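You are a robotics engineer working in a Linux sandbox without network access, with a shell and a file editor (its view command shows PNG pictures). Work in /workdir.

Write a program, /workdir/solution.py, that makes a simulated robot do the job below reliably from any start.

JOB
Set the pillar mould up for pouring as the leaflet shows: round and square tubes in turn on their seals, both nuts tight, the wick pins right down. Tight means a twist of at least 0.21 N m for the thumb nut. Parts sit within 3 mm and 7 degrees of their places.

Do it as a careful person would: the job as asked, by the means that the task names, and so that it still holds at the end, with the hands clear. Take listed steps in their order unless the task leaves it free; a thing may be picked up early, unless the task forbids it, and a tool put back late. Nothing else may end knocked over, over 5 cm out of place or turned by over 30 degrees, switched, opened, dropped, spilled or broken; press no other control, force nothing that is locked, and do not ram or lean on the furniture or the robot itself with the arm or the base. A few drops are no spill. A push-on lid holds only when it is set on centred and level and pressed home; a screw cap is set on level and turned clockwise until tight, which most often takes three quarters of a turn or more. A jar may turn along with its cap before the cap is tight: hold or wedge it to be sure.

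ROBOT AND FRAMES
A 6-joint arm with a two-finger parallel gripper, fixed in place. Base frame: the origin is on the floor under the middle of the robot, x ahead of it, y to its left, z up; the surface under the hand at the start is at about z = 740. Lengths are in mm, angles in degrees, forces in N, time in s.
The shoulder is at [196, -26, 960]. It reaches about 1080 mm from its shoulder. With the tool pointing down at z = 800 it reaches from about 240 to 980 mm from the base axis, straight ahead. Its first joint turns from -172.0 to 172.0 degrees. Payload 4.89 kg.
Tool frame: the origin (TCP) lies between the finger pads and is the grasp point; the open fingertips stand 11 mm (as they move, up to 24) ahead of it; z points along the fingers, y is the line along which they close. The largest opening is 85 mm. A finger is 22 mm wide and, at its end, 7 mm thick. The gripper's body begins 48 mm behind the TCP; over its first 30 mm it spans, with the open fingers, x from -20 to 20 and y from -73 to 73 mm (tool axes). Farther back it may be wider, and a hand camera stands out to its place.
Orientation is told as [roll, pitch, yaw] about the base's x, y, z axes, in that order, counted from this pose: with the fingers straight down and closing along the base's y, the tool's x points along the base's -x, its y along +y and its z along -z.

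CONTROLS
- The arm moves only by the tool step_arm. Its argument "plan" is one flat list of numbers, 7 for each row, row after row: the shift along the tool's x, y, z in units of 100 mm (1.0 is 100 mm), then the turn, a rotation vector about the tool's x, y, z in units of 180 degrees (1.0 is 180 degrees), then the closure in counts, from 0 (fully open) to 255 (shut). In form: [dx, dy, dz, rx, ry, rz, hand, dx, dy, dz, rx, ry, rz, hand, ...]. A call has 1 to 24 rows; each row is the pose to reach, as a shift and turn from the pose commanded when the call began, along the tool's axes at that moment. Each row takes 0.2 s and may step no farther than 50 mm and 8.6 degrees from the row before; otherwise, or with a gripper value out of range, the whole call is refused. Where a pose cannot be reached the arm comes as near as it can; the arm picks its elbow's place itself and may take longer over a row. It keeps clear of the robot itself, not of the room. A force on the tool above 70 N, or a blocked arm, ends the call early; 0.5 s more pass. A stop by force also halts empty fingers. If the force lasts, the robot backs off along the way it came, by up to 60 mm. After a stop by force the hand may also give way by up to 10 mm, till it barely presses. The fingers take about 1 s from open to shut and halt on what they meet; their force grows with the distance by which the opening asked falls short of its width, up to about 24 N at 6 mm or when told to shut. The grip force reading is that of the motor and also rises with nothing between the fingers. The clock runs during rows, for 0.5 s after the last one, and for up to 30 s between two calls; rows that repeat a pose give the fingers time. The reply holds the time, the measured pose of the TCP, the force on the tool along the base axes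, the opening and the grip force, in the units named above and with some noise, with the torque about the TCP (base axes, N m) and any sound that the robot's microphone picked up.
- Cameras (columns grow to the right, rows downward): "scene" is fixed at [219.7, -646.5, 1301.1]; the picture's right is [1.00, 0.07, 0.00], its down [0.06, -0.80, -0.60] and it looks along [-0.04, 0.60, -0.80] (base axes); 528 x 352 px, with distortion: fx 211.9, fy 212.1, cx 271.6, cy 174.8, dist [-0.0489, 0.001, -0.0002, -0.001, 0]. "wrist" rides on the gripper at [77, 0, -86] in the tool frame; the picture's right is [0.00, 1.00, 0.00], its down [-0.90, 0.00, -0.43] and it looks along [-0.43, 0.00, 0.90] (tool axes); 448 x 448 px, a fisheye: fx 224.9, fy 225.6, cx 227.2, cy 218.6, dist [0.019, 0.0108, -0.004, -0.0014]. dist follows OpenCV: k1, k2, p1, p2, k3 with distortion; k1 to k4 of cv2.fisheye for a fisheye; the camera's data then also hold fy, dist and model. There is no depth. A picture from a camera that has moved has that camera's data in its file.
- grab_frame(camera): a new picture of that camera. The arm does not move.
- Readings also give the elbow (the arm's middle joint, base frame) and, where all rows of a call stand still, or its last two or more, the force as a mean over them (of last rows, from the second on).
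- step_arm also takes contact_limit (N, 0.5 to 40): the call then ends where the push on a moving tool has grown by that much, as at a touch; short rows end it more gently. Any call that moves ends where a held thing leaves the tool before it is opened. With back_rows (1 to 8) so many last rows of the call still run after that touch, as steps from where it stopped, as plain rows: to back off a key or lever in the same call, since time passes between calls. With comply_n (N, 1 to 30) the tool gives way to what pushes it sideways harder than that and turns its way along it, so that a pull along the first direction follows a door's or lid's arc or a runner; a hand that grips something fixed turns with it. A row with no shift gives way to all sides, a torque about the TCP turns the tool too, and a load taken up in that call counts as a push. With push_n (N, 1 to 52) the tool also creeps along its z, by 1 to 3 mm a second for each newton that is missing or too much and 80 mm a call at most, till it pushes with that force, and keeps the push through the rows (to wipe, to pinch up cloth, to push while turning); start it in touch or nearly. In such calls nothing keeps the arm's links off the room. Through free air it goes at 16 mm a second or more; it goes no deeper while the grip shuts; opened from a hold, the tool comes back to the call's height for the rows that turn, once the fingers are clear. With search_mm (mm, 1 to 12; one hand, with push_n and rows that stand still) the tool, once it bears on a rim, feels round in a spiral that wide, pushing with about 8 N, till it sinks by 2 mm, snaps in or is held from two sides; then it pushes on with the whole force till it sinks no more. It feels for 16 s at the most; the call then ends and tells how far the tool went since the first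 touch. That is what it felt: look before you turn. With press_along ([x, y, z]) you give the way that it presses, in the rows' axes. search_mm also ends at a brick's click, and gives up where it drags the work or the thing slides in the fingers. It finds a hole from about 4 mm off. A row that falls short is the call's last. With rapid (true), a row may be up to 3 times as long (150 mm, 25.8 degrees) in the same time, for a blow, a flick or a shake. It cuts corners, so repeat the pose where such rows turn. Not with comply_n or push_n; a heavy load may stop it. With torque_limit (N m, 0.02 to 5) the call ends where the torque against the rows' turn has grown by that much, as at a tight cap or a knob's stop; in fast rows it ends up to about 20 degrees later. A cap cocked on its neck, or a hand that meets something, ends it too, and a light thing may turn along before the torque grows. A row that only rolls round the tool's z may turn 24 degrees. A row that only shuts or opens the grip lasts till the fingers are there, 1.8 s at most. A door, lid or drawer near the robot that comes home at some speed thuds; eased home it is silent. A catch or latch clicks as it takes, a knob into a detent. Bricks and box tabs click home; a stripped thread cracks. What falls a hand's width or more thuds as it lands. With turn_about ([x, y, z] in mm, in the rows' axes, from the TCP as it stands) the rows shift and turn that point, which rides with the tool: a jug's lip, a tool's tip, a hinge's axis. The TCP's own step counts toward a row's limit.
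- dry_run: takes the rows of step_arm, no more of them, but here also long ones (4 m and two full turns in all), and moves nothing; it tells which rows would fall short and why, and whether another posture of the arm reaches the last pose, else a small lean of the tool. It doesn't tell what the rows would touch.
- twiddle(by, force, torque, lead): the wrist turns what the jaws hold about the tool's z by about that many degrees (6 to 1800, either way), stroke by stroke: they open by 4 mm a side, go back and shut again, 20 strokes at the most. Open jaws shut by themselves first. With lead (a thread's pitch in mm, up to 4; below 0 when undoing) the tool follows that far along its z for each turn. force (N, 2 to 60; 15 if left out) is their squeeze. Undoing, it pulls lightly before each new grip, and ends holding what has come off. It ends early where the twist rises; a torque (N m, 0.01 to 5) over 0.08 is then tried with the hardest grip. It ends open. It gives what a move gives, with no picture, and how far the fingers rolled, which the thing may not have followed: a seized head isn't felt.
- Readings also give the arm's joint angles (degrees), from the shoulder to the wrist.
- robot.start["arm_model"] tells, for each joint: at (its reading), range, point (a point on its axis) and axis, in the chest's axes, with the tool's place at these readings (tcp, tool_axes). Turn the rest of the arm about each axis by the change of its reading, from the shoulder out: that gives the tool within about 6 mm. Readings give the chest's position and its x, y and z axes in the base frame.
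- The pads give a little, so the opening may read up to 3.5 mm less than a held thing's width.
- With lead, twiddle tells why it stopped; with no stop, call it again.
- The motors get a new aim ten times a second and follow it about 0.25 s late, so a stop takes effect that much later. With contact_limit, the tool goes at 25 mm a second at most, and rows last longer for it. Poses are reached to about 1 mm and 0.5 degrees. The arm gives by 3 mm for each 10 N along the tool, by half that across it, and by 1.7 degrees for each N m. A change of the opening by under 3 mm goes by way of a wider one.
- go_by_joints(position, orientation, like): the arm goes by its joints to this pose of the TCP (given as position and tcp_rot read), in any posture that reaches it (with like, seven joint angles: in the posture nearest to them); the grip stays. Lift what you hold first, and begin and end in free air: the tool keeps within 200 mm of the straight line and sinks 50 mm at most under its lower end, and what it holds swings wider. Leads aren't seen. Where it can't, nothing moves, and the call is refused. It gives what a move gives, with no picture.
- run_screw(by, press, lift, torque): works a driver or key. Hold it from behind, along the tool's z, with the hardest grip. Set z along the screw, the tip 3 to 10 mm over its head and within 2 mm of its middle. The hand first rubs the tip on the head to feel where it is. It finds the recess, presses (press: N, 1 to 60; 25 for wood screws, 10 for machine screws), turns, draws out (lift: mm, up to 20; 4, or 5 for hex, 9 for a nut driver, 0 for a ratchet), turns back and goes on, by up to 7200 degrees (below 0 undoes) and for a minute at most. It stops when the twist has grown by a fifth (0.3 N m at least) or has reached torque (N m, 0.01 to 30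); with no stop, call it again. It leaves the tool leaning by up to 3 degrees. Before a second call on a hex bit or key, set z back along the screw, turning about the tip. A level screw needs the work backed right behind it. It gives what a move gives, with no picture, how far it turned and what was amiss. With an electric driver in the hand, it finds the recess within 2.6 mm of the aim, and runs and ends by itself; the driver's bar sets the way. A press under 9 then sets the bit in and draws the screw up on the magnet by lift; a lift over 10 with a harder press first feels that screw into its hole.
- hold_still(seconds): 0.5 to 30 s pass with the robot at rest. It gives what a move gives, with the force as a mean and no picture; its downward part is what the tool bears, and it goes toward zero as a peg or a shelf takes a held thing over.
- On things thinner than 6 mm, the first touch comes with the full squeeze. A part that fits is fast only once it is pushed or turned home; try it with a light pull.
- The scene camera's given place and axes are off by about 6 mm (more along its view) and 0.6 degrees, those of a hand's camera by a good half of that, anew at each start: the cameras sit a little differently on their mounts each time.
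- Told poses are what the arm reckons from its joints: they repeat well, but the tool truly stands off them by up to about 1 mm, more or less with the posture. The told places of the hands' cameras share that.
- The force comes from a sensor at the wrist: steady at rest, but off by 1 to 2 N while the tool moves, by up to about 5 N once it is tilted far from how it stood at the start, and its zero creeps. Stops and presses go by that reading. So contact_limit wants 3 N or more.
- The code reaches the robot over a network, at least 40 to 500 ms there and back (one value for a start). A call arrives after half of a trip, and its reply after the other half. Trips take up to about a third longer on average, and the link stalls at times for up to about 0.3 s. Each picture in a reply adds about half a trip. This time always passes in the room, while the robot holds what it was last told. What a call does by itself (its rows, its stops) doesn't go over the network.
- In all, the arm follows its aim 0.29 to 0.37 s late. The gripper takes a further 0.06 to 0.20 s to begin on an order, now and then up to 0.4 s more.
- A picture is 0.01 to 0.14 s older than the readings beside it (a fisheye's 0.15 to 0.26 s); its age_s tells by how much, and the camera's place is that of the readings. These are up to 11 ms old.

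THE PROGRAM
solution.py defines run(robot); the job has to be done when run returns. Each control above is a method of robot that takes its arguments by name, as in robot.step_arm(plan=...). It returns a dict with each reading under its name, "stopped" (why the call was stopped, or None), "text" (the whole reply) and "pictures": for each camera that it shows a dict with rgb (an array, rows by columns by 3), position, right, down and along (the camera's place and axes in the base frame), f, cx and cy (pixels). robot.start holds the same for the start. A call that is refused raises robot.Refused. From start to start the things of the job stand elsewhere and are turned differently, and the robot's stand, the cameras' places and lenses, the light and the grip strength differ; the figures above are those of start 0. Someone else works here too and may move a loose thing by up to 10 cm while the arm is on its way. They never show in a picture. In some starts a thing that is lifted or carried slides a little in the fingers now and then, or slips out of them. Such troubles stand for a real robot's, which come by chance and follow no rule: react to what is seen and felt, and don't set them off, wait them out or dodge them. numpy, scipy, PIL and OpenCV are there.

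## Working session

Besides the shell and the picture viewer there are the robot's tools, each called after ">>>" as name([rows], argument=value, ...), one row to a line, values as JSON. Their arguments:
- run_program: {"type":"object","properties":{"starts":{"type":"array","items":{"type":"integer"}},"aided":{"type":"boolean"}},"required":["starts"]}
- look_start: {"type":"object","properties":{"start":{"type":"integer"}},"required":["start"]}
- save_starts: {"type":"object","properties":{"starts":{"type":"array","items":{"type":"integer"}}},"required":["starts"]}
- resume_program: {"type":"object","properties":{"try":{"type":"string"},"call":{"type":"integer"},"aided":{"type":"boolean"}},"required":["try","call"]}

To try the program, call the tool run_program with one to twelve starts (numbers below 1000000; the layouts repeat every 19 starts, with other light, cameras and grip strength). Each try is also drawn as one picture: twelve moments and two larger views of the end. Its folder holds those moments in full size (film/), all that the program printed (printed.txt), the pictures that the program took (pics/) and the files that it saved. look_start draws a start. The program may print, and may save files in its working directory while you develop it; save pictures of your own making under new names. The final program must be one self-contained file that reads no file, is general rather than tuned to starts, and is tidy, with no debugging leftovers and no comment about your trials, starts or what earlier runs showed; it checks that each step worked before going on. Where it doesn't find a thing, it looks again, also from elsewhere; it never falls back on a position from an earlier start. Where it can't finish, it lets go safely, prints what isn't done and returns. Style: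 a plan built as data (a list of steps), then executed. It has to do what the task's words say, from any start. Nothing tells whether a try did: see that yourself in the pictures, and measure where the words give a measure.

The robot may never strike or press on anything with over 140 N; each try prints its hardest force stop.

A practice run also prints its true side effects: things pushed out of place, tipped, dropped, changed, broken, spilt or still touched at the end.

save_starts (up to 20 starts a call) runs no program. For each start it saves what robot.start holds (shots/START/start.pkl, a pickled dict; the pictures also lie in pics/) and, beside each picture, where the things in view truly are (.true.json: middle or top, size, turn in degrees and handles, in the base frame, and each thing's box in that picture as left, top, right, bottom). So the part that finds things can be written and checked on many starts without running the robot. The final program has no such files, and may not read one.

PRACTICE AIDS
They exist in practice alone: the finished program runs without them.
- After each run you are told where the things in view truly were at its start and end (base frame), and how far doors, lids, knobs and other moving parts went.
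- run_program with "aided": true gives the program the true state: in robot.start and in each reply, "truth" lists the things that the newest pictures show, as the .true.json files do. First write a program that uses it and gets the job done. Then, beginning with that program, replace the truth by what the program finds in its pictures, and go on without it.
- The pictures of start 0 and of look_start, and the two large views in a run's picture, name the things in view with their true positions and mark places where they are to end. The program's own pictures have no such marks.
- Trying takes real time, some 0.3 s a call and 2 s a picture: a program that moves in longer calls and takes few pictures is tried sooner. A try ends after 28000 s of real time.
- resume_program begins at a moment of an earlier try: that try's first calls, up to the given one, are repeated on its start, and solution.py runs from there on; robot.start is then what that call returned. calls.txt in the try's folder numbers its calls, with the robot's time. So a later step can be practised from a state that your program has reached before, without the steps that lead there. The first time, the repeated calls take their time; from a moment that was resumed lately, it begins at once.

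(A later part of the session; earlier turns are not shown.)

```bash
cd /workdir && cat src/a_geometry.py src/b_shapes.py src/c_vision.py
```

```text
"""Sets the pillar mould up for pouring: seals, tubes, clamp bar, thumb nuts and wick pins.

Lengths are in mm and angles in degrees. A pose is a 4 x 4 matrix in the robot's base frame.
"""
import itertools
from dataclasses import dataclass, field
from functools import cached_property, lru_cache

import cv2
import numpy as np
from scipy import ndimage
from scipy.optimize import least_squares
from scipy.spatial import ConvexHull
from scipy.spatial.transform import Rotation

TABLE = 740.0
UP = np.array([0.0, 0.0, 1.0])


# ---------------------------------------------------------------- geometry

def shift(x=0.0, y=0.0, z=0.0):
    pose = np.eye(4)
    pose[:3, 3] = x, y, z
    return pose


def turn(x=0.0, y=0.0, z=0.0):
    pose = np.eye(4)
    pose[:3, :3] = cv2.Rodrigues(np.radians([x, y, z]))[0]
    return pose


def on_table(x, y, yaw=0.0, height=0.0):
    return shift(x, y, TABLE + height) @ turn(z=yaw)


def hand_down(x, y, yaw, height):
    """The tool's pose with the fingers straight down and the TCP at a height over the table."""
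    return on_table(x, y, yaw, height) @ turn(y=180)


def place(pose, points):
    return np.asarray(points, float) @ pose[:3, :3].T + pose[:3, 3]


def inverse(pose):
    return np.linalg.inv(pose)


def length(vectors):
    return np.linalg.norm(vectors, axis=-1)


def unit(vectors):
    return vectors / np.maximum(length(vectors), 1e-9)[..., None]


def bearing(vector):
    return float(np.degrees(np.arctan2(vector[1], vector[0])))


def angle_between(a, b):
    return float(np.degrees(np.arccos(np.clip(unit(a) @ unit(b), -1, 1))))


def apart(a, b):
    """The level distance between two poses."""
    return float(length(a[:2, 3] - b[:2, 3]))


def lattice(*axes):
    return np.stack(np.meshgrid(*axes), -1).reshape(-1, len(axes))


def circle(radius, z, corners=32):
    angles = np.arange(corners) * 2 * np.pi / corners
    return np.c_[radius * np.cos(angles), radius * np.sin(angles), np.full(corners, float(z))]


def oblong(x0, x1, y0, y1, z):
    return np.array([[x0, y0, z], [x1, y0, z], [x1, y1, z], [x0, y1, z]], float)


def square(half, z):
    return oblong(-half, half, -half, half, z)


def along_loop(loop, spacing):
    """Evenly spaced points on a closed polygon, and its direction at each."""
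    sides = np.roll(loop, -1, axis=0) - loop
    ends = np.cumsum(length(sides))
    count = max(12, int(ends[-1] / spacing))
    way = (np.arange(count) + 0.5) * ends[-1] / count
    side = np.searchsorted(ends, way)
    directions = unit(sides[side])
    return loop[side] + sides[side] - directions * (ends[side] - way)[:, None], directions


class Solid:
    """The convex hull of some polygons."""

    def __init__(self, *loops):
        self.loops = loops
        self.corners = np.vstack(loops)
        planes = np.unique(np.round(ConvexHull(self.corners).equations, 5), axis=0)
        self.normals, self.offsets = planes[:, :3], planes[:, 3]

    def distance(self, points):
        """How far at least the points lie outside; below 0 inside."""
        return (points @ self.normals.T + self.offsets).max(axis=1)

    def entry(self, eye, points, margin):
        """The share of the way from the eye to each point at which the solid is met, or inf."""
        start = self.normals @ eye + self.offsets - margin
        rate = (points - eye) @ self.normals.T
        rate[np.abs(rate) < 1e-9] = 1e-9
        enters = np.where(rate < 0, -start / rate, 0).max(axis=1)
        leaves = np.where(rate > 0, -start / rate, np.inf).min(axis=1)
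        return np.where(enters < leaves, enters, np.inf)

    def outline(self, eye):
        """The corners that make up the silhouette, anticlockwise as seen from the eye."""
        rays = self.corners - eye
        ahead = unit(unit(rays).mean(axis=0))
        across = unit(np.cross(ahead, np.eye(3)[np.abs(ahead).argmin()]))
        flat = rays @ np.c_[across, np.cross(across, ahead)] / (rays @ ahead)[:, None]
        return self.corners[cv2.convexHull(np.float32(1000 * flat), returnPoints=False)[:, 0]]

    @cached_property
    def skin(self):
        """Points all over the sides and the top."""
        low, high = self.loops[0], self.loops[-1]
        shares = np.linspace(0, 1, 2 + int(length(high[0] - low[0]) / 10))
        loops = [low + share * (high - low) for share in shares] + [(high + high.mean(axis=0)) / 2]
        return np.vstack([self.corners] + [along_loop(loop, 7)[0] for loop in loops])


def block(x0, x1, y0, y1, z0, z1):
    return Solid(oblong(x0, x1, y0, y1, z0), oblong(x0, x1, y0, y1, z1))


def rod(radius, z0, z1, x=0.0):
    return Solid(circle(radius, z0) + [x, 0, 0], circle(radius, z1) + [x, 0, 0])


# ---------------------------------------------------------------- the things and the hand

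POCKETS = (-116.0, -58.0, 0.0, 58.0, 116.0)
STUDS = (-156.0, 156.0)
RACK_HOLES = (-90.0, -45.0, 0.0, 45.0, 90.0)


@dataclass(eq=False)
class Kind:
    """A shape, with its origin in the middle of its underside."""
    name: str
    shade: str              # what sets it off in a picture
    solids: list            # the pieces in that shade
    others: list = field(default_factory=list)
    openings: list = field(default_factory=list)    # rims that are darker inside than outside
    symmetry: float = 0.0   # the least turn that leaves it alike; 0 if it is round
    width: float = 0.0      # between the fingers
    tips: float = 0.0       # the height of the fingertips in a grasp
    tumbles: tuple = ()     # the tilts about its y axis at which it may lie after a fall

    @cached_property
    def skin(self):
        return np.vstack([solid.skin for solid in self.solids + self.others])

    @cached_property
    def height(self):
        return self.skin[:, 2].max()

    def turns(self, step):
        """Turns about its axis that leave it alike."""
        return np.arange(0, 360, self.symmetry or step)

    def resting(self, tilt):
        """Its pose when it rests at a tilt on a level surface, with its main piece over the origin."""
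        pose = turn(y=tilt) @ shift(z=-self.solids[0].corners[:, 2].mean())
        return shift(z=-place(pose, self.skin)[:, 2].min()) @ pose


def seal(name, shade, section):
    boss = Solid(section(18.3, 13), section(18.3, 18), section(16, 21))
    return Kind(name, shade, [block(-23, 23, -23, 23, 0, 13), boss], symmetry=90, width=46, tips=6,
                tumbles=(90, 180))


def tube(name, section, symmetry):
    return Kind(name, "metal", [Solid(section(21, 0), section(21, 65))], openings=[section(18.4, 65)],
                symmetry=symmetry, width=42, tips=43, tumbles=(90,))


def pocket_walls():
    spans = [(-143, -139.5), (139.5, 143)] + [(x + 23.5, x + 34.5) for x in POCKETS[:-1]]
    return ([block(x0, x1, -27, 27, 14, 18.3) for x0, x1 in spans]
            + [block(-143, 143, y0, y0 + 3.5, 14, 18.3) for y0 in (-27, 23.5)])


BASE = Kind("mould base", "dark", pocket_walls(), symmetry=180,
            others=[block(-170, 170, -35, 35, 0, 13)] + [rod(3.8, 14, 120, x) for x in STUDS])
RACK = Kind("pin rack", "wood", [block(-110, 110, -12, 12, 6, 40), block(-110, 110, -24, 24, 0, 6)],
            symmetry=180)
ROUND_SEAL = seal("round seal", "red", circle)
SQUARE_SEAL = seal("square seal", "blue", square)
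ROUND_TUBE = tube("round tube", circle, 0)
SQUARE_TUBE = tube("square tube", square, 90)
BAR = Kind("clamp bar", "green", [block(-168, 168, -10, 10, 0, 14)], symmetry=180, width=20, tips=2.5,
           openings=[circle(2.5, 12.3, 12) + [x, 0, 0] for x in POCKETS])
NUT = Kind("thumb nut", "brass", [rod(14.2, 4.5, 15), rod(9, 0, 4.5)], openings=[circle(4, 15, 16)],
           width=29.3, tips=4.5, tumbles=(90, 180))
PIN = Kind("wick pin", "black", [rod(6.7, 87, 104.3)], others=[rod(1.9, 0, 87)], width=14, tips=89.5,
           tumbles=(86, 55))
SHAFT = Kind("shaft of a wick pin", "metal", [rod(1.6, 6, 87)], others=PIN.solids)
LEAFLET = Kind("room left for the leaflet behind the mould", "dark",
               [Solid(oblong(-280, 180, -360, -215, 70), oblong(-280, 180, -360, -355, 265))])


@dataclass(eq=False)
class Thing:
    kind: Kind
    pose: np.ndarray

    @property
    def middle(self):
        return place(self.pose, self.kind.solids[0].corners.mean(axis=0))

    @property
    def skin(self):
        return place(self.pose, self.kind.skin)

    @property
    def tilt(self):
        return angle_between(self.pose[:3, 2], UP)

    @property
    def lying(self):
        return 8 < self.tilt < 172

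    @property
    def fallen(self):
        """Whether it is other than upright on the table or in the rack."""
        return self.tilt > 4 or self.pose[2, 3] > TABLE + 7

    @property
    def end_for_end(self):
        return Thing(self.kind, self.pose @ shift(z=self.kind.height) @ turn(y=180))

    def distance(self, points):
        """How far at least the nearest of the points lies outside; below 0 inside."""
        local = place(inverse(self.pose), points)
        return min(solid.distance(local).min() for solid in self.kind.solids + self.kind.others)


def fingertip(gap):
    """How far the fingertips stand ahead of the TCP."""
    return 24 - 57.15 * (0.9947 - np.sqrt(1 - (gap / 114.3 - 0.1028) ** 2))


@lru_cache(maxsize=None)
def gripper(gap):
    """The hand's shape in the tool frame: two fingers, two linkages, the body, the camera and a lug behind."""
    tip, half = fingertip(gap), gap / 2
    finger = [oblong(-11, 11, half, half + 8, tip), oblong(-11, 11, half, half + 15, tip - 38)]
    linkage = [oblong(-11, 11, half + 6, half + 20, tip - 36), oblong(-14, 14, half + 6, half + 31, tip - 46),
               oblong(-20, 20, 10, 63 + gap / 8.5, -70), oblong(-20, 20, 10, 63 + gap / 8.5, -100)]
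    sides = [Solid(*[loop * [1, side, 1] for loop in loops]) for loops in (finger, linkage) for side in (1, -1)]
    body = [block(-20, 20, -35, 35, -80, -48), Solid(circle(32, -78), circle(42, -115), circle(42, -240))]
    fittings = [block(40, 98, -22, 22, -125, -80), block(-57, -20, -17, 17, -115, -81)]
    return Kind("gripper", "dark", sides + body, others=fittings)


# ---------------------------------------------------------------- pictures

SHARP = 0.025   # the change of shade per pixel that counts as a full edge
SHADES = {
    "red": lambda r, g, b: r - g - np.abs(g - b),
    "blue": lambda r, g, b: 1.3 * (b - np.maximum(r, g)),
    "green": lambda r, g, b: 2 * (g - r - np.maximum(b - g, 0)),
    "brass": lambda r, g, b: np.minimum(r, g) - b + np.maximum(r - 1.15, 0),
    "wood": lambda r, g, b: 2 * np.minimum(r - g, g - b),
    "dark": lambda r, g, b: -(r + g + b) / 3,
    "black": lambda r, g, b: np.minimum.reduce([r, g, b]) / 2 - 1.5 * np.maximum.reduce([r, g, b]),
    "metal": lambda r, g, b: -(r + g + b) / 3,
}


class View:
    """A picture of the fisheye camera on the hand. The mount is the camera's pose in the tool frame."""

    def __init__(self, picture, hand, mount):
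        self.focal = np.array([picture["f"], picture["fy"]])
        self.centre = np.array([picture["cx"], picture["cy"]])
        self.lens = np.r_[np.array(picture["dist"])[3::-1], 1]
        self.hand = hand
        self.rgb = balanced(picture["rgb"])
        self.shades = {name: rule(*cv2.split(self.rgb)) for name, rule in SHADES.items()}
        self.remount(mount)

    def remount(self, mount):
        self.camera = self.hand.pose @ mount
        self.eye = self.camera[:3, 3]

    def project(self, points):
        rays = (points - self.eye) @ self.camera[:3, :3]
        aside = np.maximum(np.hypot(rays[..., 0], rays[..., 1]), 1e-9)
        angle = np.minimum(np.arctan2(aside, rays[..., 2]), 1.4)
        radius = angle * np.polyval(self.lens, angle ** 2)
        return rays[..., :2] * (radius / aside)[..., None] * self.focal + self.centre

    def within(self, pixels):
        size = np.array(self.rgb.shape[1::-1])
        return ((pixels > 4) & (pixels < size - 5)).all(axis=-1) & (length((pixels - self.centre) / self.focal) < 1.08)

    @cached_property
    def clear_of_hand(self):
        mask = np.ones(self.rgb.shape[:2], np.float32)
        eye = place(inverse(self.hand.pose), self.eye)
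        for solid in self.hand.kind.solids:
            skin = place(self.hand.pose, solid.skin[solid.skin[:, 2] > eye[2]])
            cv2.fillConvexPoly(mask, cv2.convexHull(np.int32(np.round(self.project(skin)))), 0)
        return cv2.erode(mask, np.ones((5, 5)))

    def shows(self, points, things=()):
        """Which of the points are in the picture and hidden neither by the hand nor by the things."""
        pixels = self.project(points)
        seen = self.within(pixels) & (sample(self.clear_of_hand, pixels[None])[0] > 0.5)
        for thing in things:
            local = place(inverse(thing.pose), np.vstack([self.eye, points]))
            for solid in thing.kind.solids + thing.kind.others:
                seen &= (1 - solid.entry(local[0], local[1:], 1.0)) * length(points - self.eye) < 4
        return seen


def camera_pose(picture):
    pose = shift(*picture["position"])
    pose[:3, :3] = Rotation.from_matrix(np.c_[picture["right"], picture["down"], picture["along"]]).as_matrix()
    return pose


def balanced(rgb):
    """The picture scaled so that the table, its largest light and colourless part, reads 1."""
    rgb = np.float32(rgb)
    pixels = rgb[::4, ::4].reshape(-1, 3)
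    light = pixels[pixels.min(axis=1) >= np.percentile(pixels.min(axis=1), 75)]
    return rgb / np.maximum(np.median(light, axis=0), 1)


def sample(image, pixels, method=cv2.INTER_LINEAR):
    return cv2.remap(image, np.float32(pixels), None, method, borderMode=cv2.BORDER_REPLICATE)


class Edges:
    """The edges that some things should show in a view among others; with None for these, hidden edges too."""

    def __init__(self, view, things, others=(), metal=False, steepest=90):
        self.view = view
        screens = None if others is None else [*things, *others]
        found = [edge for thing in things for edge in self.expected(thing, screens, metal)]
        points, directions, shades, self.total = zip(*found)
        self.total = sum(self.total)
        points, directions, shades = np.vstack(points), np.vstack(directions), np.concatenate(shades)
        keep = unit(view.eye - points)[:, 2] > np.cos(np.radians(steepest)) if steepest < 90 else slice(None)
        self.points, self.shades = points[keep], shades[keep]
        self.pixels = view.project(self.points)
        self.normals = unit(view.project(self.points + 0.1 * directions[keep]) - self.pixels)[:, ::-1] * [-1, 1]

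    def expected(self, thing, screens, metal):
        kind = thing.kind
        eye = place(inverse(thing.pose), self.view.eye)
        loops = [(loop, "dark", None) for loop in kind.openings if eye[2] > loop[0, 2]]
        if kind.shade != "metal" or metal:
            loops += [(solid.outline(eye), kind.shade, solid) for solid in kind.solids]
        yield np.empty((0, 3)), np.empty((0, 3)), np.empty(0, str), 1
        for loop, shade, own in loops:
            points, directions = along_loop(loop, 2 + np.ptp(loop[:, 0]) / 70)
            free = np.ones(len(points), bool)
            for solid in kind.solids:
                if own not in (None, solid):
                    free &= np.isinf(solid.entry(eye, points, 0.7))
            for solid in kind.others:
                free &= solid.entry(eye, points, 0.5) > 1
            points, directions = place(thing.pose, points[free]), directions[free] @ thing.pose[:3, :3].T
            seen = free[free]
            if screens and seen.any():
                seen = self.view.shows(points, [other for other in screens if other is not thing])
            yield points[seen], directions[seen], np.full(int(np.sum(seen)), shade), len(points)

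    def across(self, motion):
        """How far a motion of the things takes each edge across itself, in pixels."""
        return ((self.view.project(place(motion, self.points)) - self.pixels) * self.normals).sum(axis=1)


class Scan:
    """The edges that the pictures have, up to so many pixels from each expected one."""
    STEP = 0.25

    def __init__(self, expected, reach):
        self.offsets = np.arange(-reach, reach + self.STEP, self.STEP)
        slope = np.vstack([self.slope(edges) for edges in expected])
        crest = (slope == ndimage.maximum_filter1d(slope, 7, axis=1)) & (slope > 0.3 * SHARP)
        self.marks = crest * np.tanh(slope / SHARP)

    def slope(self, edges):
        spots = edges.pixels[:, None] + self.offsets[:, None] * edges.normals[:, None]
        slope = np.zeros(spots.shape[:2], np.float32)
        for shade in set(edges.shades):
            rows = edges.shades == shade
            values = sample(edges.view.shades[shade], spots[rows], cv2.INTER_CUBIC)
            fall = -ndimage.gaussian_filter1d(values, 0.7 / self.STEP, axis=1, order=1) / self.STEP
            slope[rows] = np.abs(fall) if shade == "metal" else fall
        return slope

    def nearest(self, offsets, width):
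        """The marked edge that best matches each offset, and how well it does, from 0 to 1."""
        match = self.marks * np.exp(-((self.offsets - offsets[:, None]) / width) ** 4)
        return self.offsets[match.argmax(axis=1)], match.max(axis=1)

    def support(self, offsets, width):
        """How well each row of offsets agrees with the marks."""
        spread = ndimage.maximum_filter1d(self.marks, 1 + 2 * int(width / 2 / self.STEP), axis=1)
        spread = ndimage.gaussian_filter1d(spread, width / 3 / self.STEP, axis=1)
        index = np.clip(np.rint((offsets - self.offsets[0]) / self.STEP), 0, len(self.offsets) - 1)
        return spread[np.arange(len(spread)), index.astype(int)].mean(axis=1)


@dataclass
class Fit:
    pose: np.ndarray
    quality: float = 0.0    # the share of the visible edges that the picture bears out
    seen: float = 0.0       # the share of the edges that is visible


def motion_in(frame, amounts):
    """Shifts along and turns about a frame's axes, as a motion in the base frame."""
    return frame @ shift(*amounts[:3]) @ turn(*amounts[3:6]) @ inverse(frame)


def fit(views, things, frame, spans, others=(), metal=False):
    """Moves the things as one, within the spans along and about a frame's axes, till they match the views.

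    Gives the first thing's pose."""
    spans = np.array(spans, float)
    free = np.eye(6)[spans > 0]
    spans = spans[spans > 0]
    amounts = np.zeros(len(spans))
    for search in (spans, spans / 4, 0 * spans):
        done = motion_in(frame, amounts @ free)
        moved = [Thing(thing.kind, done @ thing.pose) for thing in things]
        expected = [Edges(view, moved, others, metal) for view in views]
        if sum(len(edges.points) for edges in expected) < 8:
            return Fit(things[0].pose)
        nudges = [motion_in(frame, (amounts + step) @ free) @ inverse(done) for step in 0.1 * np.eye(len(spans))]
        rates = 10 * np.array([np.concatenate([edges.across(nudge) for edges in expected]) for nudge in nudges])
        reach = search * np.abs(rates).max(axis=1)
        scan = Scan(expected, min(np.ceil(length(reach)) + 4, 70))
        step = np.zeros(len(spans))
        if search.any():
            counts = np.clip(np.ceil(reach / 1.2), 1, int(6000 ** (1 / len(spans)) / 2)).astype(int)
            grid = lattice(*[np.arange(-n, n + 1) / n for n in counts])
            support = scan.support(grid * search @ rates, max(1.6, (reach / counts).max()))
            step = grid[np.argmax(support - 0.02 * length(grid))] * search
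        for width in (2.0, 1.3, 1.0):
            offsets, match = scan.nearest(step @ rates, width)
            stay = 0.5 / spans ** 2
            step = np.linalg.solve(rates * match @ rates.T + np.diag(stay), rates @ (match * offsets) - stay * amounts)
        amounts = amounts + step
    match = scan.nearest(step @ rates, 1.5)[1]
    seen = len(match) / sum(edges.total for edges in expected)
    return Fit(motion_in(frame, amounts @ free) @ things[0].pose, match.mean(), seen)


def fit_level(view, things, reach, twist, others=(), metal=False):
    """A fit for things that can only have slid and turned on what they stand on."""
    twist = twist if things[0].kind.symmetry or things[0].lying else 0
    return fit([view], things, shift(*things[0].middle), (reach, reach, 0, 0, 0, twist), others, metal)
```

```bash
cd /workdir && cat src/d_finding.py src/e_fallen.py src/z_dev.py dev/build.py dev/t.py dev/ev2.sh dev/x_drop.py; ls; ls runs 2>/dev/null | tail -20
```

```text
# ---------------------------------------------------------------- finding things

@dataclass
class Pattern:
    """Pairs of points on a level plane: a thing's shade is strong at the first of each and weak at the second."""
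    height: float
    strong: np.ndarray
    weak: np.ndarray
    turn_step: float = 15
    cell: float = 2.5
    thicken: int = 1


def dots(loop, count):
    return along_loop(loop, length(np.roll(loop, 1, axis=0) - loop).sum() / (count + 0.01))[0]


def ringed(section, height, strong, weak, count=16):
    return Pattern(height, dots(section(strong, 0), count), dots(section(weak, 0), count))


def striped(height, half_length, weak):
    sides = list(itertools.product(np.linspace(-half_length, half_length, 9), (-weak, weak)))
    ends = [-half_length, half_length] * 3
    strong = [(x, 0, 0) for x, _ in sides] + [(x, 0, 0) for x in ends]
    weak = [(x, y, 0) for x, y in sides] + [(x + np.sign(x) * 1.5 * weak, 0, 0) for x in ends]
    return Pattern(height, np.array(strong), np.array(weak), turn_step=4, cell=4)


def pocket_dots(half):
    return np.vstack([dots(square(half, 0), 12) + [x, 0, 0] for x in POCKETS])


PATTERNS = {
    BASE: Pattern(17, pocket_dots(25.5), pocket_dots(11), turn_step=3, cell=3, thicken=3),
    RACK: striped(25, 98, 42),
    BAR: striped(10, 158, 20),
    ROUND_SEAL: ringed(square, 10, 19, 32),
    SQUARE_SEAL: ringed(square, 10, 19, 32),
    NUT: ringed(circle, 12, 11, 21),
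    ROUND_TUBE: ringed(circle, 65, 15, 21),
    SQUARE_TUBE: ringed(square, 65, 15, 21),
}


def spot(view, kind, around, radius, count):
    """Rough poses of things on the table that may be of a kind, the likeliest first."""
    pattern = PATTERNS[kind]
    margin = int(max(length(pattern.weak).max(), length(pattern.strong).max()) / pattern.cell) + 2
    size = 2 * int(radius / pattern.cell) + 1
    axis = (np.arange(size + 2 * margin) - size // 2 - margin) * pattern.cell
    plane = np.stack(np.meshgrid(around[0] + axis, around[1] + axis, TABLE + pattern.height), -1)[:, :, 0]
    pixels = view.project(plane)
    shade = cv2.dilate(sample(view.shades[kind.shade], pixels), np.ones((pattern.thicken,) * 2)) / 0.15
    usable = view.within(pixels) & (sample(view.clear_of_hand, pixels) > 0.5) & (unit(view.eye - plane)[..., 2] > 0.5)

    def at(image, offset):
        return image[offset[1]:offset[1] + size, offset[0]:offset[0] + size]

    yaws = np.arange(0, kind.symmetry or 1, pattern.turn_step)
    scores = np.zeros((len(yaws), size, size), np.float32)
    for score, yaw in zip(scores, yaws):
        strong, weak = (margin + np.rint(place(turn(z=yaw), points) / pattern.cell).astype(int)
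                        for points in (pattern.strong, pattern.weak))
        for a, b in zip(strong, weak):
            score += np.clip(at(shade, a) - at(shade, b), -1, 1) * (at(usable, a) & at(usable, b))
    scores = ndimage.gaussian_filter(scores / len(pattern.weak), (0.5, 0.7, 0.7), mode=("wrap", "nearest", "nearest"))
    best = scores.max(axis=0)
    poses = []
    while len(poses) < count and best.max() > 0.5:
        row, column = np.unravel_index(best.argmax(), best.shape)
        poses.append(on_table(*plane[row + margin, column + margin, :2], yaws[scores[:, row, column].argmax()]))
        cv2.circle(best, (int(column), int(row)), int(32 / pattern.cell), 0, -1)
    return poses


def looks_right(view, thing):
    """Tells nuts and tubes from other things of their size and shade, by their dark insides."""
    ring = PATTERNS[thing.kind].strong
    points = np.array([ring, 0.6 * ring, 0.15 * ring]) + thing.kind.height * UP
    colours = sample(view.rgb, view.project(place(thing.pose, points)))
    if thing.kind is NUT:
        return colours[2, :, 0].min() < 0.62 * np.median(colours[0, :, 0])
    if thing.kind.shade == "metal":
        tint = np.ptp(ndimage.uniform_filter1d(colours, 3, axis=1, mode="wrap"), axis=2)
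        return np.percentile(tint, 90) < 0.042 and np.percentile(colours, 85) < 0.58
    return True


def detect(view, kinds, around, radius, others):
    """The things of some kinds that stand upright on the table."""
    found = []
    for kind in kinds:
        long = kind.symmetry == 180
        for pose in spot(view, kind, around, radius, 2 if long else 14):
            match = fit_level(view, [Thing(kind, pose)], *((16, 4) if long else (7, 15)), others)
            thing = Thing(kind, match.pose)
            if match.quality > (0.8 if long else 0.66) and match.seen > 0.7 and looks_right(view, thing):
                whole = fit_level(view, [thing], 1, 0, others, metal=True)
                if whole.quality > 0.48:
                    found.append((match.quality + whole.quality, thing))
    things = []
    for _, thing in sorted(found, key=lambda pair: -pair[0]):
        if not any(same_place(thing, other) for other in things):
            things.append(thing)
    return things


def same_place(a, b):
    if a.kind is b.kind and a.kind.symmetry == 180:
        return True
    return a.kind.shade == b.kind.shade and length(a.middle - b.middle) < (45 if a.kind.shade == "metal" else 25)


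def leaning_pin(view, pose):
    """A fit for a pin, which leans a little in its hole."""
    return fit([view], [Thing(PIN, pose)], pose @ shift(z=17), (0, 0, 0, 3, 3, 0))


def seal_cluster(pictures):
    """Roughly where red and blue things lie near each other on the table, or None."""
    axis = np.arange(-1100, 1100, 8.0)
    plane = np.stack(np.meshgrid(axis, axis, TABLE + 10), -1)[:, :, 0]
    heat = np.zeros(plane.shape[:2])
    for picture in pictures.values():
        rays = place(inverse(camera_pose(picture)), plane)
        angle = np.minimum(np.arctan2(length(rays[..., :2]), rays[..., 2]), 1.5)
        radius = angle if picture.get("model") == "fisheye" else np.tan(angle)
        pixels = unit(rays[..., :2]) * radius[..., None] * picture["f"] + [picture["cx"], picture["cy"]]
        colours = cv2.split(cv2.remap(balanced(picture["rgb"]), np.float32(pixels), None, cv2.INTER_LINEAR))
        red, blue = (ndimage.gaussian_filter(1.0 * (SHADES[name](*colours) > 0.22), 12) for name in ("red", "blue"))
        heat += np.sqrt(red * blue) * (length(plane[..., :2]) > 300)
    return plane.reshape(-1, 3)[heat.argmax()] if heat.max() > 0.003 else None


def calibrate(views, base, mount):
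    """The base's pose and the camera's mount that make the pocket walls agree in all the views."""
    def unpack(amounts):
        return base @ shift(*amounts[:2]) @ turn(z=amounts[2]), mount @ shift(*amounts[3:6]) @ turn(*amounts[6:])

    def errors(amounts):
        pose, trial = unpack(amounts)
        misses = [amounts[3:6] / 10, amounts[6:]]
        for view, points, pixels, normals in sightings:
            view.remount(trial)
            misses.append(((view.project(place(pose, points)) - pixels) * normals).sum(axis=1))
        return np.concatenate(misses)

    amounts = np.zeros(9)
    for width in (3.0, 2.0, 1.3):
        sightings = []
        for view in views:
            pose, trial = unpack(amounts)
            view.remount(trial)
            if not amounts.any():
                pose = fit([view], [Thing(BASE, pose)], pose, (10, 10, 6, 0, 0, 2)).pose
            edges = Edges(view, [Thing(BASE, pose)], steepest=45)
            offsets, match = Scan([edges], 5).nearest(np.zeros(len(edges.points)), width)
            pixels = edges.pixels + offsets[:, None] * edges.normals
            good = match > 0.4
            sightings.append((view, place(inverse(pose), edges.points[good]), pixels[good], edges.normals[good]))
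        amounts = least_squares(errors, amounts, loss="soft_l1", f_scale=0.3, max_nfev=15).x
    return unpack(amounts)


# ---------------------------------------------------------------- finding what has fallen

class EdgeMap:
    """A view's edges in one shade, sorted by the way they face, for trying out very many poses."""
    WAYS = 16

    def __init__(self, view, shade):
        image = view.shades[shade]
        fall = -np.dstack([ndimage.gaussian_filter(image, 0.8, order=order) for order in ((0, 1), (1, 0))])
        slope, pixels = length(fall), np.indices(image.shape)[::-1].transpose(1, 2, 0)
        crest = (slope >= sample(slope, pixels + unit(fall))) & (slope >= sample(slope, pixels - unit(fall)))
        marks = np.tanh(slope / SHARP) * (crest & (slope > 0.3 * SHARP) & view.within(pixels)) * view.clear_of_hand
        facing = np.moveaxis(unit(fall) @ circle(1, 0, self.WAYS)[:, :2].T, 2, 0)
        layers = marks * ((np.abs(facing) if shade == "metal" else facing) > 0.9)
        self.layers = np.float32([cv2.dilate(layer, np.ones((3, 3))) for layer in layers])

    def at(self, pixels, normals):
        ways = np.rint(np.arctan2(normals[..., 1], normals[..., 0]) * self.WAYS / 2 / np.pi).astype(int)
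        columns, rows = np.moveaxis(np.clip(np.rint(pixels), 0, min(self.layers.shape[1:]) - 1).astype(int), -1, 0)
        return self.layers[ways, rows, columns]


def likely_poses(views, kind, tilts, around, heights):
    """Poses of a thing near a point, on the table or above it, that several views agree on; the likeliest first."""
    maps = {(view, shade): EdgeMap(view, shade) for view in views for shade in {kind.shade, "dark"}}
    offsets = lattice(np.arange(-39, 40, 3), np.arange(-39, 40, 3), heights)
    step = np.clip(900 / np.ptp(kind.solids[0].corners, axis=0).max() // 1, 3, 30)
    hits = []
    for tilt, cell in itertools.product(tilts, around[:2] + 80 * lattice(range(-2, 3), range(-2, 3))):
        for yaw in np.arange(0, 360 if tilt % 180 else kind.symmetry or 1, step):
            thing, scores = Thing(kind, on_table(*cell, yaw) @ kind.resting(tilt)), np.zeros((len(views), len(offsets)))
            for score, view in zip(scores, views):
                edges = Edges(view, [thing], None, metal=True)
                moves = view.project(thing.middle + offsets) - view.project(thing.middle)
                for shade in set(edges.shades):
                    rows = np.flatnonzero(edges.shades == shade)[::2]
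                    found = maps[view, shade].at(edges.pixels[rows] + moves[:, None], edges.normals[rows])
                    score += found.sum(axis=1) * 2 / edges.total
            scores = np.sort(scores, axis=0)[-2:].mean(axis=0) + 0.3 * scores.min(axis=0)
            hits.append((scores.max(), shift(*offsets[scores.argmax()]) @ thing.pose))
    return [pose for _, pose in sorted(hits, key=lambda hit: -hit[0])]


def with_shaft(views, head):
    """The pose of a pin whose head is at a point, going by the lines that lead away from it."""
    yaws, tilts = np.radians(lattice(np.arange(0, 360, 1.5), np.arange(1.5, 100, 1.5))).T
    axes = np.c_[np.cos(yaws) * np.sin(tilts), np.sin(yaws) * np.sin(tilts), np.cos(tilts)]
    axes = axes[head[2] - 95 * axes[:, 2] > TABLE - 4]
    points, score = head - np.arange(16, 90, 4)[:, None, None] * axes, 0
    for view, lines in views.items():
        sides = view.project(points + np.multiply.outer([-1.6, 1.6], unit(np.cross(points - view.eye, axes))))
        score = score + lines.at(sides, sides[0] - sides[1]).min(axis=0).mean(axis=0)
    axis = axes[score.argmax()]
    return shift(*head) @ turn(z=bearing(axis)) @ turn(y=angle_between(axis, UP)) @ shift(z=-95.6)


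def has_room(thing, others):
    return all(other.distance(thing.skin) > -5 and not same_place(thing, other) for other in others)


def levelled(thing):
    """The thing with its y axis level, as fingers that close along a level line will turn it."""
    pose = min((thing.pose @ turn(z=angle) for angle in thing.kind.turns(1)), key=lambda pose: abs(pose[2, 1]))
    frame = shift(*thing.middle) @ turn(z=bearing(pose[:3, 1]))
    return Thing(thing.kind, motion_in(frame, [0, 0, 0, 0, 90 - angle_between(pose[:3, 1], UP), 0]) @ pose)


def find_fallen(views, kind, around, others, ledges):
    """The thing of a kind that lies near a point, any way up, low down or on a ledge of some height, or None."""
    if kind is PIN:
        lines = {view: EdgeMap(view, "metal") for view in views}
        heads = []
        for pose in likely_poses(views, PIN, (65,), around, np.arange(-36, 85, 5)):
            if not any(same_place(Thing(PIN, pose), other) for other in others + heads):
                heads.append(Thing(PIN, pose))
        heads = [Thing(PIN, fit(views, [head], shift(*head.middle), (3, 3, 6, 0, 0, 0), others).pose) for head in heads[:12]]
        poses = [with_shaft(lines, head.middle) for head in heads]
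    else:
        poses = likely_poses(views, kind, (0, *kind.tumbles), around, [*range(0, 37, 6), *ledges])
    found = []
    for pose in itertools.islice((pose for pose in poses if has_room(Thing(kind, pose), others)), 25):
        pieces = [Thing(kind, pose)] + [Thing(SHAFT, pose)] * (kind is PIN)
        frame = shift(*pieces[0].middle)
        accounts = [(0.0, (3, 3, 5, 3, 3, 3) if kind in (PIN, BAR) else (4, 4, 6, 16, 16, 10))]
        if kind is not PIN and pieces[0].skin[:, 2].min() < TABLE + 7:
            accounts.append((0.1, (5, 5, 0, 0, 0, 12)))
        for bonus, spans in accounts:
            down = shift(z=TABLE - pieces[0].skin[:, 2].min()) if bonus else np.eye(4)
            match = fit(views, [Thing(piece.kind, down @ pose) for piece in pieces], frame, spans, others, metal=True)
            thing = Thing(kind, match.pose)
            if kind is PIN:
                match.quality = min(match.quality, fit(views, [thing], frame, (0.5, 0.5, 0, 0, 0, 0), others).quality)
            if match.seen > 0.4 and has_room(thing, others) and thing.skin[:, 2].min() > TABLE - 5:
                found.append((match.quality + bonus, thing))
    score, thing = max(found, key=lambda pair: pair[0], default=(0, None))
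    return levelled(thing) if score > 0.8 else None




# ================= dev only
import pickle, time, traceback, sys, base64
_L = open('log.txt', 'w'); _V = []; _B = [None]; _T0 = time.time()
np.set_printoptions(suppress=True, linewidth=200, precision=1)
def log(*a):
    b = _B[0]; print('%6.1f' % (b.arm.reply['time_s'] if b else 0), *a, file=_L); _L.flush()
def xyw(T): return np.array([T[0, 3], T[1, 3], T[2, 3] - 740, bearing(T[:3, 0])])
def hp(H): return np.r_[H[:3, 3], bearing(-H[[2, 0], 2]), (bearing(H[:3, 0]) + 7.5) % 15 - 7.5]
class _Rob:
    def __init__(s, r): s._r = r; s.start = r.start; s.Refused = r.Refused; s.n = 0; s.truth = None
    def __getattr__(s, k):
        f = getattr(s._r, k)
        def g(**kw):
            s.n += 1; r = f(**kw)
            if k == 'grab_frame': s.pic = r['pictures'].get('wrist'); s.truth = r.get('truth')
            else:
                ex = ' | '.join(l for l in r['text'].split('\n') if l.split(':')[0] not in ('time_s', 'position', 'tcp_rot', 'wrist_force', 'ft_torque', 'finger_gap', 'grasp_force', 'joint angles', 'elbow', "joints allow a turn about the tool's z of", 'chest position', 'chest axes', 'mean force'))
                o = {a: b for a, b in kw.items() if a in ('contact_limit', 'push_n', 'search_mm', 'torque_limit', 'comply_n')}
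                if o or ex or abs(r['ft_torque'][2]) > .08 or length(np.array(r['wrist_force'])) > 9:
                    log('    #%d' % s.n, o, r['position'], 'F', r['wrist_force'], 'T', r['ft_torque'], 'gap', r['finger_gap'], 'j6', r['joint angles'][-1], ex[:230])
            return r
        return g
def _wrap(cls, name, after=None, before=None):
    f = getattr(cls, name)
    def g(self, *a, **k):
        if before: before(self, *a, **k)
        r = f(self, *a, **k)
        if after: after(self, r, *a, **k)
        return r
    setattr(cls, name, g)
def _look(b, v):
    v.i = len(_V); p = dict(b.robot.pic); p['rgb'] = cv2.imencode('.png', p['rgb'])[1]
    rec = dict(pic=p, hand=b.arm.pose, gap=b.arm.gap, mount=b.mount, truth=b.robot.truth, state=_state(b), call=b.robot.n, by=sys._getframe(2).f_code.co_name)
    _V.append(1)
    with open('views.pkl', 'ab') as f: pickle.dump(rec, f)
def _state(b):
    return pickle.loads(pickle.dumps(dict(mount=b.mount, base=b.base, fitted=[(s.kind.name, s.along, s.height, s.entry) for s in b.fitted], loose=[(t.kind.name, t.pose) for t in b.loose], held=b.held and (b.held.kind.name, b.held.pose), emptied=b.emptied, opening=b.arm.opening)))
_wrap(Bench, 'look', _look)
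_fit0 = fit; _Q = []
def fit(*a, **k):
    r = _fit0(*a, **k); _Q.append(r); del _Q[:-8]; return r
def _q(*i): return ' '.join('%.2f/%.2f' % (_Q[j].quality, _Q[j].seen) for j in i)
def _tr(b, kind, pose):
    c = place(pose, [0, 0, kind.height / 2]); T = [t for t in b.robot.truth or [] if t['name'].split()[-1] == kind.name.split()[-1] and 'centre' in t]
    if not T: return ''
    t = min(T, key=lambda t: length(t['centre'] - c)); return 'true-est %s tilt %s' % (t['centre'] - c, t.get('tilt')) if length(t['centre'] - c) < 30 else ''
def _init(b, r, robot):
    _B[0] = b
    if RESUME:
        s = pickle.loads(base64.b64decode(RESUME)); K = {k.name: k for k in (*LOOSE_KINDS, PIN)}
        b.mount, b.base, b.emptied, b.arm.opening = s['mount'], s['base'], s['emptied'], s['opening']
        b.fitted = [Seat(K[n], *a) for n, *a in s['fitted']]
        b.loose = [Thing(K[n], p) for n, p in s['loose']]; b.held = s['held'] and Thing(K[s['held'][0]], s['held'][1])
_wrap(Bench, '__init__', _init)
_wrap(Bench, 'observe', lambda b, r, v: log('  v%d observe' % v.i, ' '.join(str(sum(t.kind is k for t in b.loose)) for k in (*LOOSE_KINDS, PIN))))
_wrap(Bench, 'approach', lambda b, g, *a, **k: log('  grasp', g.thing.kind.name, xyw(g.thing.pose), 'lean %.0f roll %.0f open %d merit %.1f' % (angle_between(g.pose[:3, 2], -UP), wrist_roll(g.pose), g.opening, g.merit), _tr(b, g.thing.kind, g.thing.pose)))
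_wrap(Bench, 'pick', lambda b, r, *a, **k: log('  v%d picked' % (len(_V) - 1), hp(b.held.pose), _q(-2, -1), 'gap', b.arm.gap))
_wrap(Bench, 'check_hold', lambda b, r, v: log('  v%d hold  ' % v.i, hp(b.held.pose), _q(-3, -2, -1), 'SLID' if length(b._h0[:3, 3] - b.held.pose[:3, 3]) > 1 else '', _tr(b, b.held.kind, b.in_hand()[0].pose)), lambda b, v: setattr(b, '_h0', b.held.pose))
_wrap(Bench, 'track_mould', lambda b, r, v: log('  v%d mould' % v.i, xyw(inverse(b._b0) @ _Q[-1].pose) + [0, 0, 740, 0], _q(-1), 'MOVED' if b.base is not b._b0 else ''), lambda b, v: setattr(b, '_b0', b.base))
_wrap(Bench, 'sits', lambda b, r, s, v: log('  v%d sits' % v.i, r, xyw(inverse(b.base @ s.pose) @ _Q[-1].pose) + [0, 0, 740, 0], _q(-1), _tr(b, s.kind, b.base @ s.pose)))
_ff = find_fallen
def find_fallen(vs, k, *a):
    t0 = time.time(); r = _ff(vs, k, *a); log('  v%d FALLEN' % vs[0].i, k.name, r and (r.middle, round(r.tilt), _tr(_B[0], k, r.pose)), '%.0fs' % (time.time() - t0)); return r
_wrap(Bench, 'free_spot', lambda b, r: log('  SPOT', r[1].kind.name, r[1].middle, 'tilt %.0f lean %.0f' % (r[1].tilt, angle_between(r[0][:3, 2], -UP))))
_wrap(Bench, 'fell_into', lambda b, r, s: log('  FALLEN into', r, _q(-3, -2, -1)))
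_wrap(Bench, 'slide_out', None, lambda b, t: log('  SPOT slide', t.kind.name, t.middle))
_wrap(Bench, 'press_pin', lambda b, r, s: log('  pressed', b.arm.pose[2, 3] - 740 - 19 - PIN.height - fingertip(0)))
PLAN = [(n, getattr(Bench, f.__name__), *a) for n, f, *a in PLAN]
_wrap(Bench, 'let_go', None, lambda b: log('  let go at', (inverse(b.base) @ b.in_hand()[0].pose)[:3, 3]))
def _step(i, name, f):
    def g(b, *a):
        log('STEP', i, name, 'call', b.robot.n, 'real %.0f' % (time.time() - _T0))
        with open('states.pkl', 'ab') as o: pickle.dump((i, b.robot.n, _state(b)), o)
        try: r = f(b, *a)
        except Setback as e: log('SETBACK', str(e)[:150], 'v%d' % (len(_V) - 1), _q(-1) if _Q else '', b.arm.reply['position']); raise
        if i == 0: log('  base', np.round(xyw(b.base), 2).tolist(), b.mount[:3, 3], np.round(rotation_vector(b.mount), 2).tolist())
        return r
    return g
PLAN = [(n, _step(i, n, f), *a) for i, (n, f, *a) in enumerate(PLAN) if i in STEPS]
_run = run
def run(robot):
    r = _Rob(robot)
    if RESUME: r.start = {**r.hold_still(seconds=.5), 'pictures': r.grab_frame(camera='wrist')['pictures']}
    try: (globals().get('experiment') or _run)(r)
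    except Exception: print(traceback.format_exc()[-900:])
    print('sim %.0f real %.0f calls %d views %d' % (_B[0].arm.reply['time_s'], time.time() - _T0, r.n, len(_V)))
"""build.py final | [steps=EXPR] [resume=RUN:STEP] [view=RUN:I] [extra=FILE] [tries=N]"""
import sys,glob,pickle,base64
o=dict(a.split('=',1) for a in sys.argv[1:] if '=' in a)
s=''.join(open(f).read() for f in sorted(glob.glob('/workdir/src/[a-y]_*.py')))
def recs(f):
    f=open(f,'rb')
    while True:
        try: yield pickle.load(f)
        except EOFError: return
if 'final' not in sys.argv:
    R=None; steps=o.get('steps','range(99)')
    if 'resume' in o:
        run,k=o['resume'].split(':'); i,n,st=[r for r in recs(glob.glob(f'/workdir/runs/{run}*/states.pkl')[0]) if r[0]==int(k)][int(o.get('nth',0))]
        R=base64.b64encode(pickle.dumps(st)).decode(); print('resume at call',n); steps=o.get('steps',f'range({k},99)')
    if 'view' in o:
        run,k=o['view'].split(':'); r=list(recs(glob.glob(f'/workdir/runs/{run}*/views.pkl')[0]))[int(k)]
        R=base64.b64encode(pickle.dumps(r['state'])).decode(); print('resume at call',r['call'])
    s+=f'\n\nRESUME={R!r}\nSTEPS={steps}\n'+(f"TRIES={o['tries']}\n" if 'tries' in o else '')+open('/workdir/src/z_dev.py').read()
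    if 'extra' in o: s+=open(o['extra']).read()
compile(s,'solution.py','exec'); open('/workdir/solution.py','w').write(s); print(s.count('\n'),'lines')
import sys,glob,pickle,time
for f in sorted(glob.glob('/workdir/src/[a-y]_*.py')): exec(compile(open(f).read(),f,'exec'))
_c={}
def load(run):
    if run not in _c: _c[run]=pickle.load(open(glob.glob(f'/workdir/runs/{run}*/shots.pkl' if len(run)==3 else f'/workdir/runs/{run}/shots.pkl')[0],'rb'))
    return _c[run]
def campose(p):
    T=shift(*p['position']); T[:3,:3]=Rotation.from_matrix(np.c_[p['right'],p['down'],p['along']]).as_matrix(); return T
def toolpose(r):
    T=shift(*r['position']); T[:3,:3]=Rotation.from_euler('xyz',r['tcp_rot'],degrees=True).as_matrix()@np.diag([-1.,1,-1]); return T
_x=np.load('/workdir/dev/x1.npy'); M1=shift(*_x[9:12])@turn(*-_x[12:15])
def getview(run,name,mount=None,gap=None):
    s=load(run)[name]; st=int(run.split('start')[1]) if 'start' in run else 1
    d=pickle.load(open(f'/workdir/shots/{st}/start.pkl','rb'))
    rel=inverse(campose(d['pictures']['wrist']))@toolpose(d)
    p=s['pictures']['wrist']
    if mount is None: mount=M1 if st==1 else np.eye(4)
    v=View(p,Thing(gripper(round(s.get('gap',85) if gap is None else gap)),campose(p)@rel),mount); v.raw=p['rgb']; v.truth=s.get('truth'); v.name=name
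    return v
KN={'mould base':BASE,'round mould seal':ROUND_SEAL,'square mould seal':SQUARE_SEAL,'round mould tube':ROUND_TUBE,'square mould tube':SQUARE_TUBE,'clamp bar':BAR,'thumb nut':NUT,'wick pin':PIN,'pin holder':RACK}
def truth(T):
    return [Thing(KN[t['name']],on_table(*t['centre'][:2],t.get('yaw',0),t['foot_top_z'][0]-740)) for t in T if t['name'] in KN]
def draw(v,things,k=3,metal=False,hand=True,text=''):
    im=cv2.resize(np.uint8(np.clip(v.rgb[:,:,::-1],0,1.3)**.8*205),None,fx=k,fy=k,interpolation=cv2.INTER_CUBIC)
    if hand:
        m=cv2.resize(v.clear_of_hand,None,fx=k,fy=k)>.5
        im[cv2.morphologyEx(np.uint8(m),cv2.MORPH_GRADIENT,np.ones((2,2)))>0]=(255,255,0)
    for t in things:
        e=Edges(v,[t],[o for o in things if o is not t],metal)
        for p,n in zip(e.pixels,e.normals):
            q=(p+.5)*k-.5
            cv2.circle(im,tuple(np.int32(np.round(q*4))),4,(0,255,255) if t.kind is not NUT else (255,0,255),-1,cv2.LINE_AA,2)
    cv2.putText(im,text,(5,25),0,.8,(0,0,255),2)
    return im
def sheet(ims,c=3,name='a'):
    ims=list(ims)
    while len(ims)%c and len(ims)>c: ims.append(ims[0]*0)
    cv2.imwrite(f'/workdir/v/{name}.png',np.vstack([np.hstack(ims[i:i+c]) for i in range(0,len(ims),c)]))
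def xyw(T): return np.round([T[0,3],T[1,3],T[2,3]-740,bearing(T[:3,0])],2)
np.set_printoptions(suppress=True,linewidth=200,precision=2)
def recs(f):
    f=open(f,'rb')
    while True:
        try: yield pickle.load(f)
        except EOFError: return
KK={k.name:k for k in KN.values()}
def views(run):
    if run not in _c: _c[run]=list(recs(glob.glob(f'/workdir/runs/{run}'+('*' if len(run)==3 else '')+'/views.pkl')[0]))
    return _c[run]
class FakeArm: pass
def V(run,i):
    r=views(run)[i]; p=dict(r['pic']); p['rgb']=cv2.imdecode(p['rgb'],1)
    v=View(p,Thing(gripper(round(r['gap'])),r['hand']),r['mount']); v.truth=r['truth']; v.raw=p['rgb']; v.by=r['by']; s=r['state']
    b=Bench.__new__(Bench); b.arm=FakeArm(); b.arm.pose=b.arm.aim=r['hand']; b.arm.gap=r['gap']
    b.mount,b.base,b.emptied=s['mount'],s['base'],list(s['emptied'])
    b.fitted=[Seat(KK[n],*a) for n,*a in s['fitted'] if len(a)==3]
    b.loose=[Thing(KK[n],p) for n,p in s['loose']]; b.held=s['held'] and Thing(KK[s['held'][0]],s['held'][1]); v.b=b
    return v
#!/bin/bash
/workdir/dev/ev.sh $1 "MOVED\|left the\|crack\|SETBACK\|FALLEN\|SPOT\|INJECT" 135 | grep -v "SETBACK st\|SETBACK let go" | sed 's/array//; s/true-est/te/; s/; the commanded.*//; s/ is to be seen where.*//; s/\.[0-9] *\([], ]\)/\1/g' | awk '/None|SETBACK no/{n++; if(n>1) next} !/None|SETBACK no/{n=0} {print}'

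_rng = [None]; _left = {}
P_DROP = {ROUND_SEAL: .2, SQUARE_SEAL: .2, ROUND_TUBE: .3, SQUARE_TUBE: .3, BAR: .35, NUT: .3, PIN: .45}
def _carry(self, goal):
    if _rng[0] is None: _rng[0] = np.random.default_rng(int(abs(self.mount[0, 3]) * 1e3) % 99991)
    poses = low_route(self.arm.aim, goal, self.held, self.obstacles()) + [goal]; k = self.held.kind
    if _rng[0].random() < P_DROP[k] and slant(np.eye(4), self.held) < 16 and _left.setdefault(k, 2 if k is PIN else 1):
        _left[k] -= 1; n = _rng[0].integers(2, len(poses)); self.arm.trace(poses[:n] + poses[n - 1:n])
        t = self.in_hand()[0]; log('  INJECT', k.name, (inverse(self.base) @ t.pose)[:3, 3])
        self.arm.set_fingers(k.width + 5); self.arm.follow([self.arm.aim] * 2); self.arm.set_fingers(0)
        raise Setback('let go')
    self.arm.trace(poses); self.arm.fix_aim()
Bench.carry = _carry
dev
pics
runs
shots
solution.py
src
src_015
src_021
start0
v
017_start19
017_start2
017_start21
017_start23
017_start24
017_start28
018_start2
019_start2
020_start10
020_start12
020_start14
020_start3
020_start7
020_start8
021_start10
021_start14
021_start15
021_start3
021_start7
021_start8
```

```bash
cd /workdir && python3 dev/build.py final && cat dev/sv.py dev/lg.sh dev/ev.sh && grep -n "v9[5-9]\|v10[0-9]" runs/021_start7/log.txt | cut -c1-220 | head -20 && python3 dev/sv.py 021_start7 1.5 99 100
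```

```text
1577 lines
"""sv.py RUN scale i j k ... : logged views with the believed things drawn (prefix r = raw)"""
exec(open('/workdir/dev/t.py').read())
k=float(sys.argv[2]); ims=[]
for a in sys.argv[3:]:
    v=V(sys.argv[1],int(a.lstrip('r'))); b=v.b
    ims.append(draw(v,[] if a[0]=='r' or b.base is None else b.mould+b.loose+b.in_hand(),k,hand=False,text=a+' '+v.by)[:int(370*k)])
sheet(ims,max(1,int(1900//(448*k))))
#!/bin/bash
# lg.sh RUN fromstep tostep [width]
awk -v a="STEP $2 " -v b="STEP $3 " 'index($0,b){exit} index($0,a){on=1} on' /workdir/runs/$1/log.txt | sed "s/ mm from the middle//; s/  */ /g; s/{'contact_limit': /{c/; s/stopped in row/st/; s/the force on the tool changed.*/force/" | cut -c1-${4:-170}
#!/bin/bash
# ev.sh RUN [pattern]: notable events
for d in /workdir/runs/$1*; do echo "== $(basename $d)"; grep -h "${2:-SLID\|MOVED\|left the\|thud\|crack\|SETBACK}" $d/log.txt | sed "s/ mm from the middle//; s/  */ /g; s/{'contact_limit': /{c/; s/stopped in row/st/; s/the force on the tool changed.*/force/; s/ F \[.*gap/ gap/; s/the twist at the wrist//" | cut -c1-${3:-170}; done
243: 841.7   v95 observe 0 0 0 0 0 0 1 3
247: 851.1   v96 picked [  1.4   0.  113.6   1.4   0. ] 1.00/0.97 1.00/0.97 gap 14.0
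248: 861.7   v97 hold   [  1.4   0.1 113.6   1.4   0. ] 1.00/0.97 0.99/0.29 0.99/0.29  true-est [-0.1 -0.8 -0.4] tilt 0
249: 861.7   v97 mould [-0.2 -0.5  0.  -0. ] 0.85/0.31 
253: 875.9   v98 sits True [ 0.2 -0.2  0.  -0. ] 0.95/0.97 true-est [ 0.1 -0.5 -0.1] tilt 0
256: 879.0   v99 observe 0 0 0 0 0 0 1 2
261: 889.1 SETBACK the wick pin is not between the fingers v100 0.07/0.97 [404.7, -468.4, 767.7]
262: 905.2   v101 FALLEN wick pin (array([ 413.2, -464.2,  747.3]), 86, 'true-est [-0.1 -1.1  0.3] tilt 87') 13s
264: 919.2   v104 observe 0 0 0 0 0 0 1 2
268: 929.4 SETBACK the wick pin is not between the fingers v105 0.16/0.91 [404.9, -468.2, 767.4]
269: 945.4   v106 FALLEN wick pin (array([ 413.5, -464.5,  746.7]), 86, 'true-est [-0.3 -0.9  1.2] tilt 87') 14s
271: 959.1   v109 observe 0 0 0 0 0 0 1 2
```

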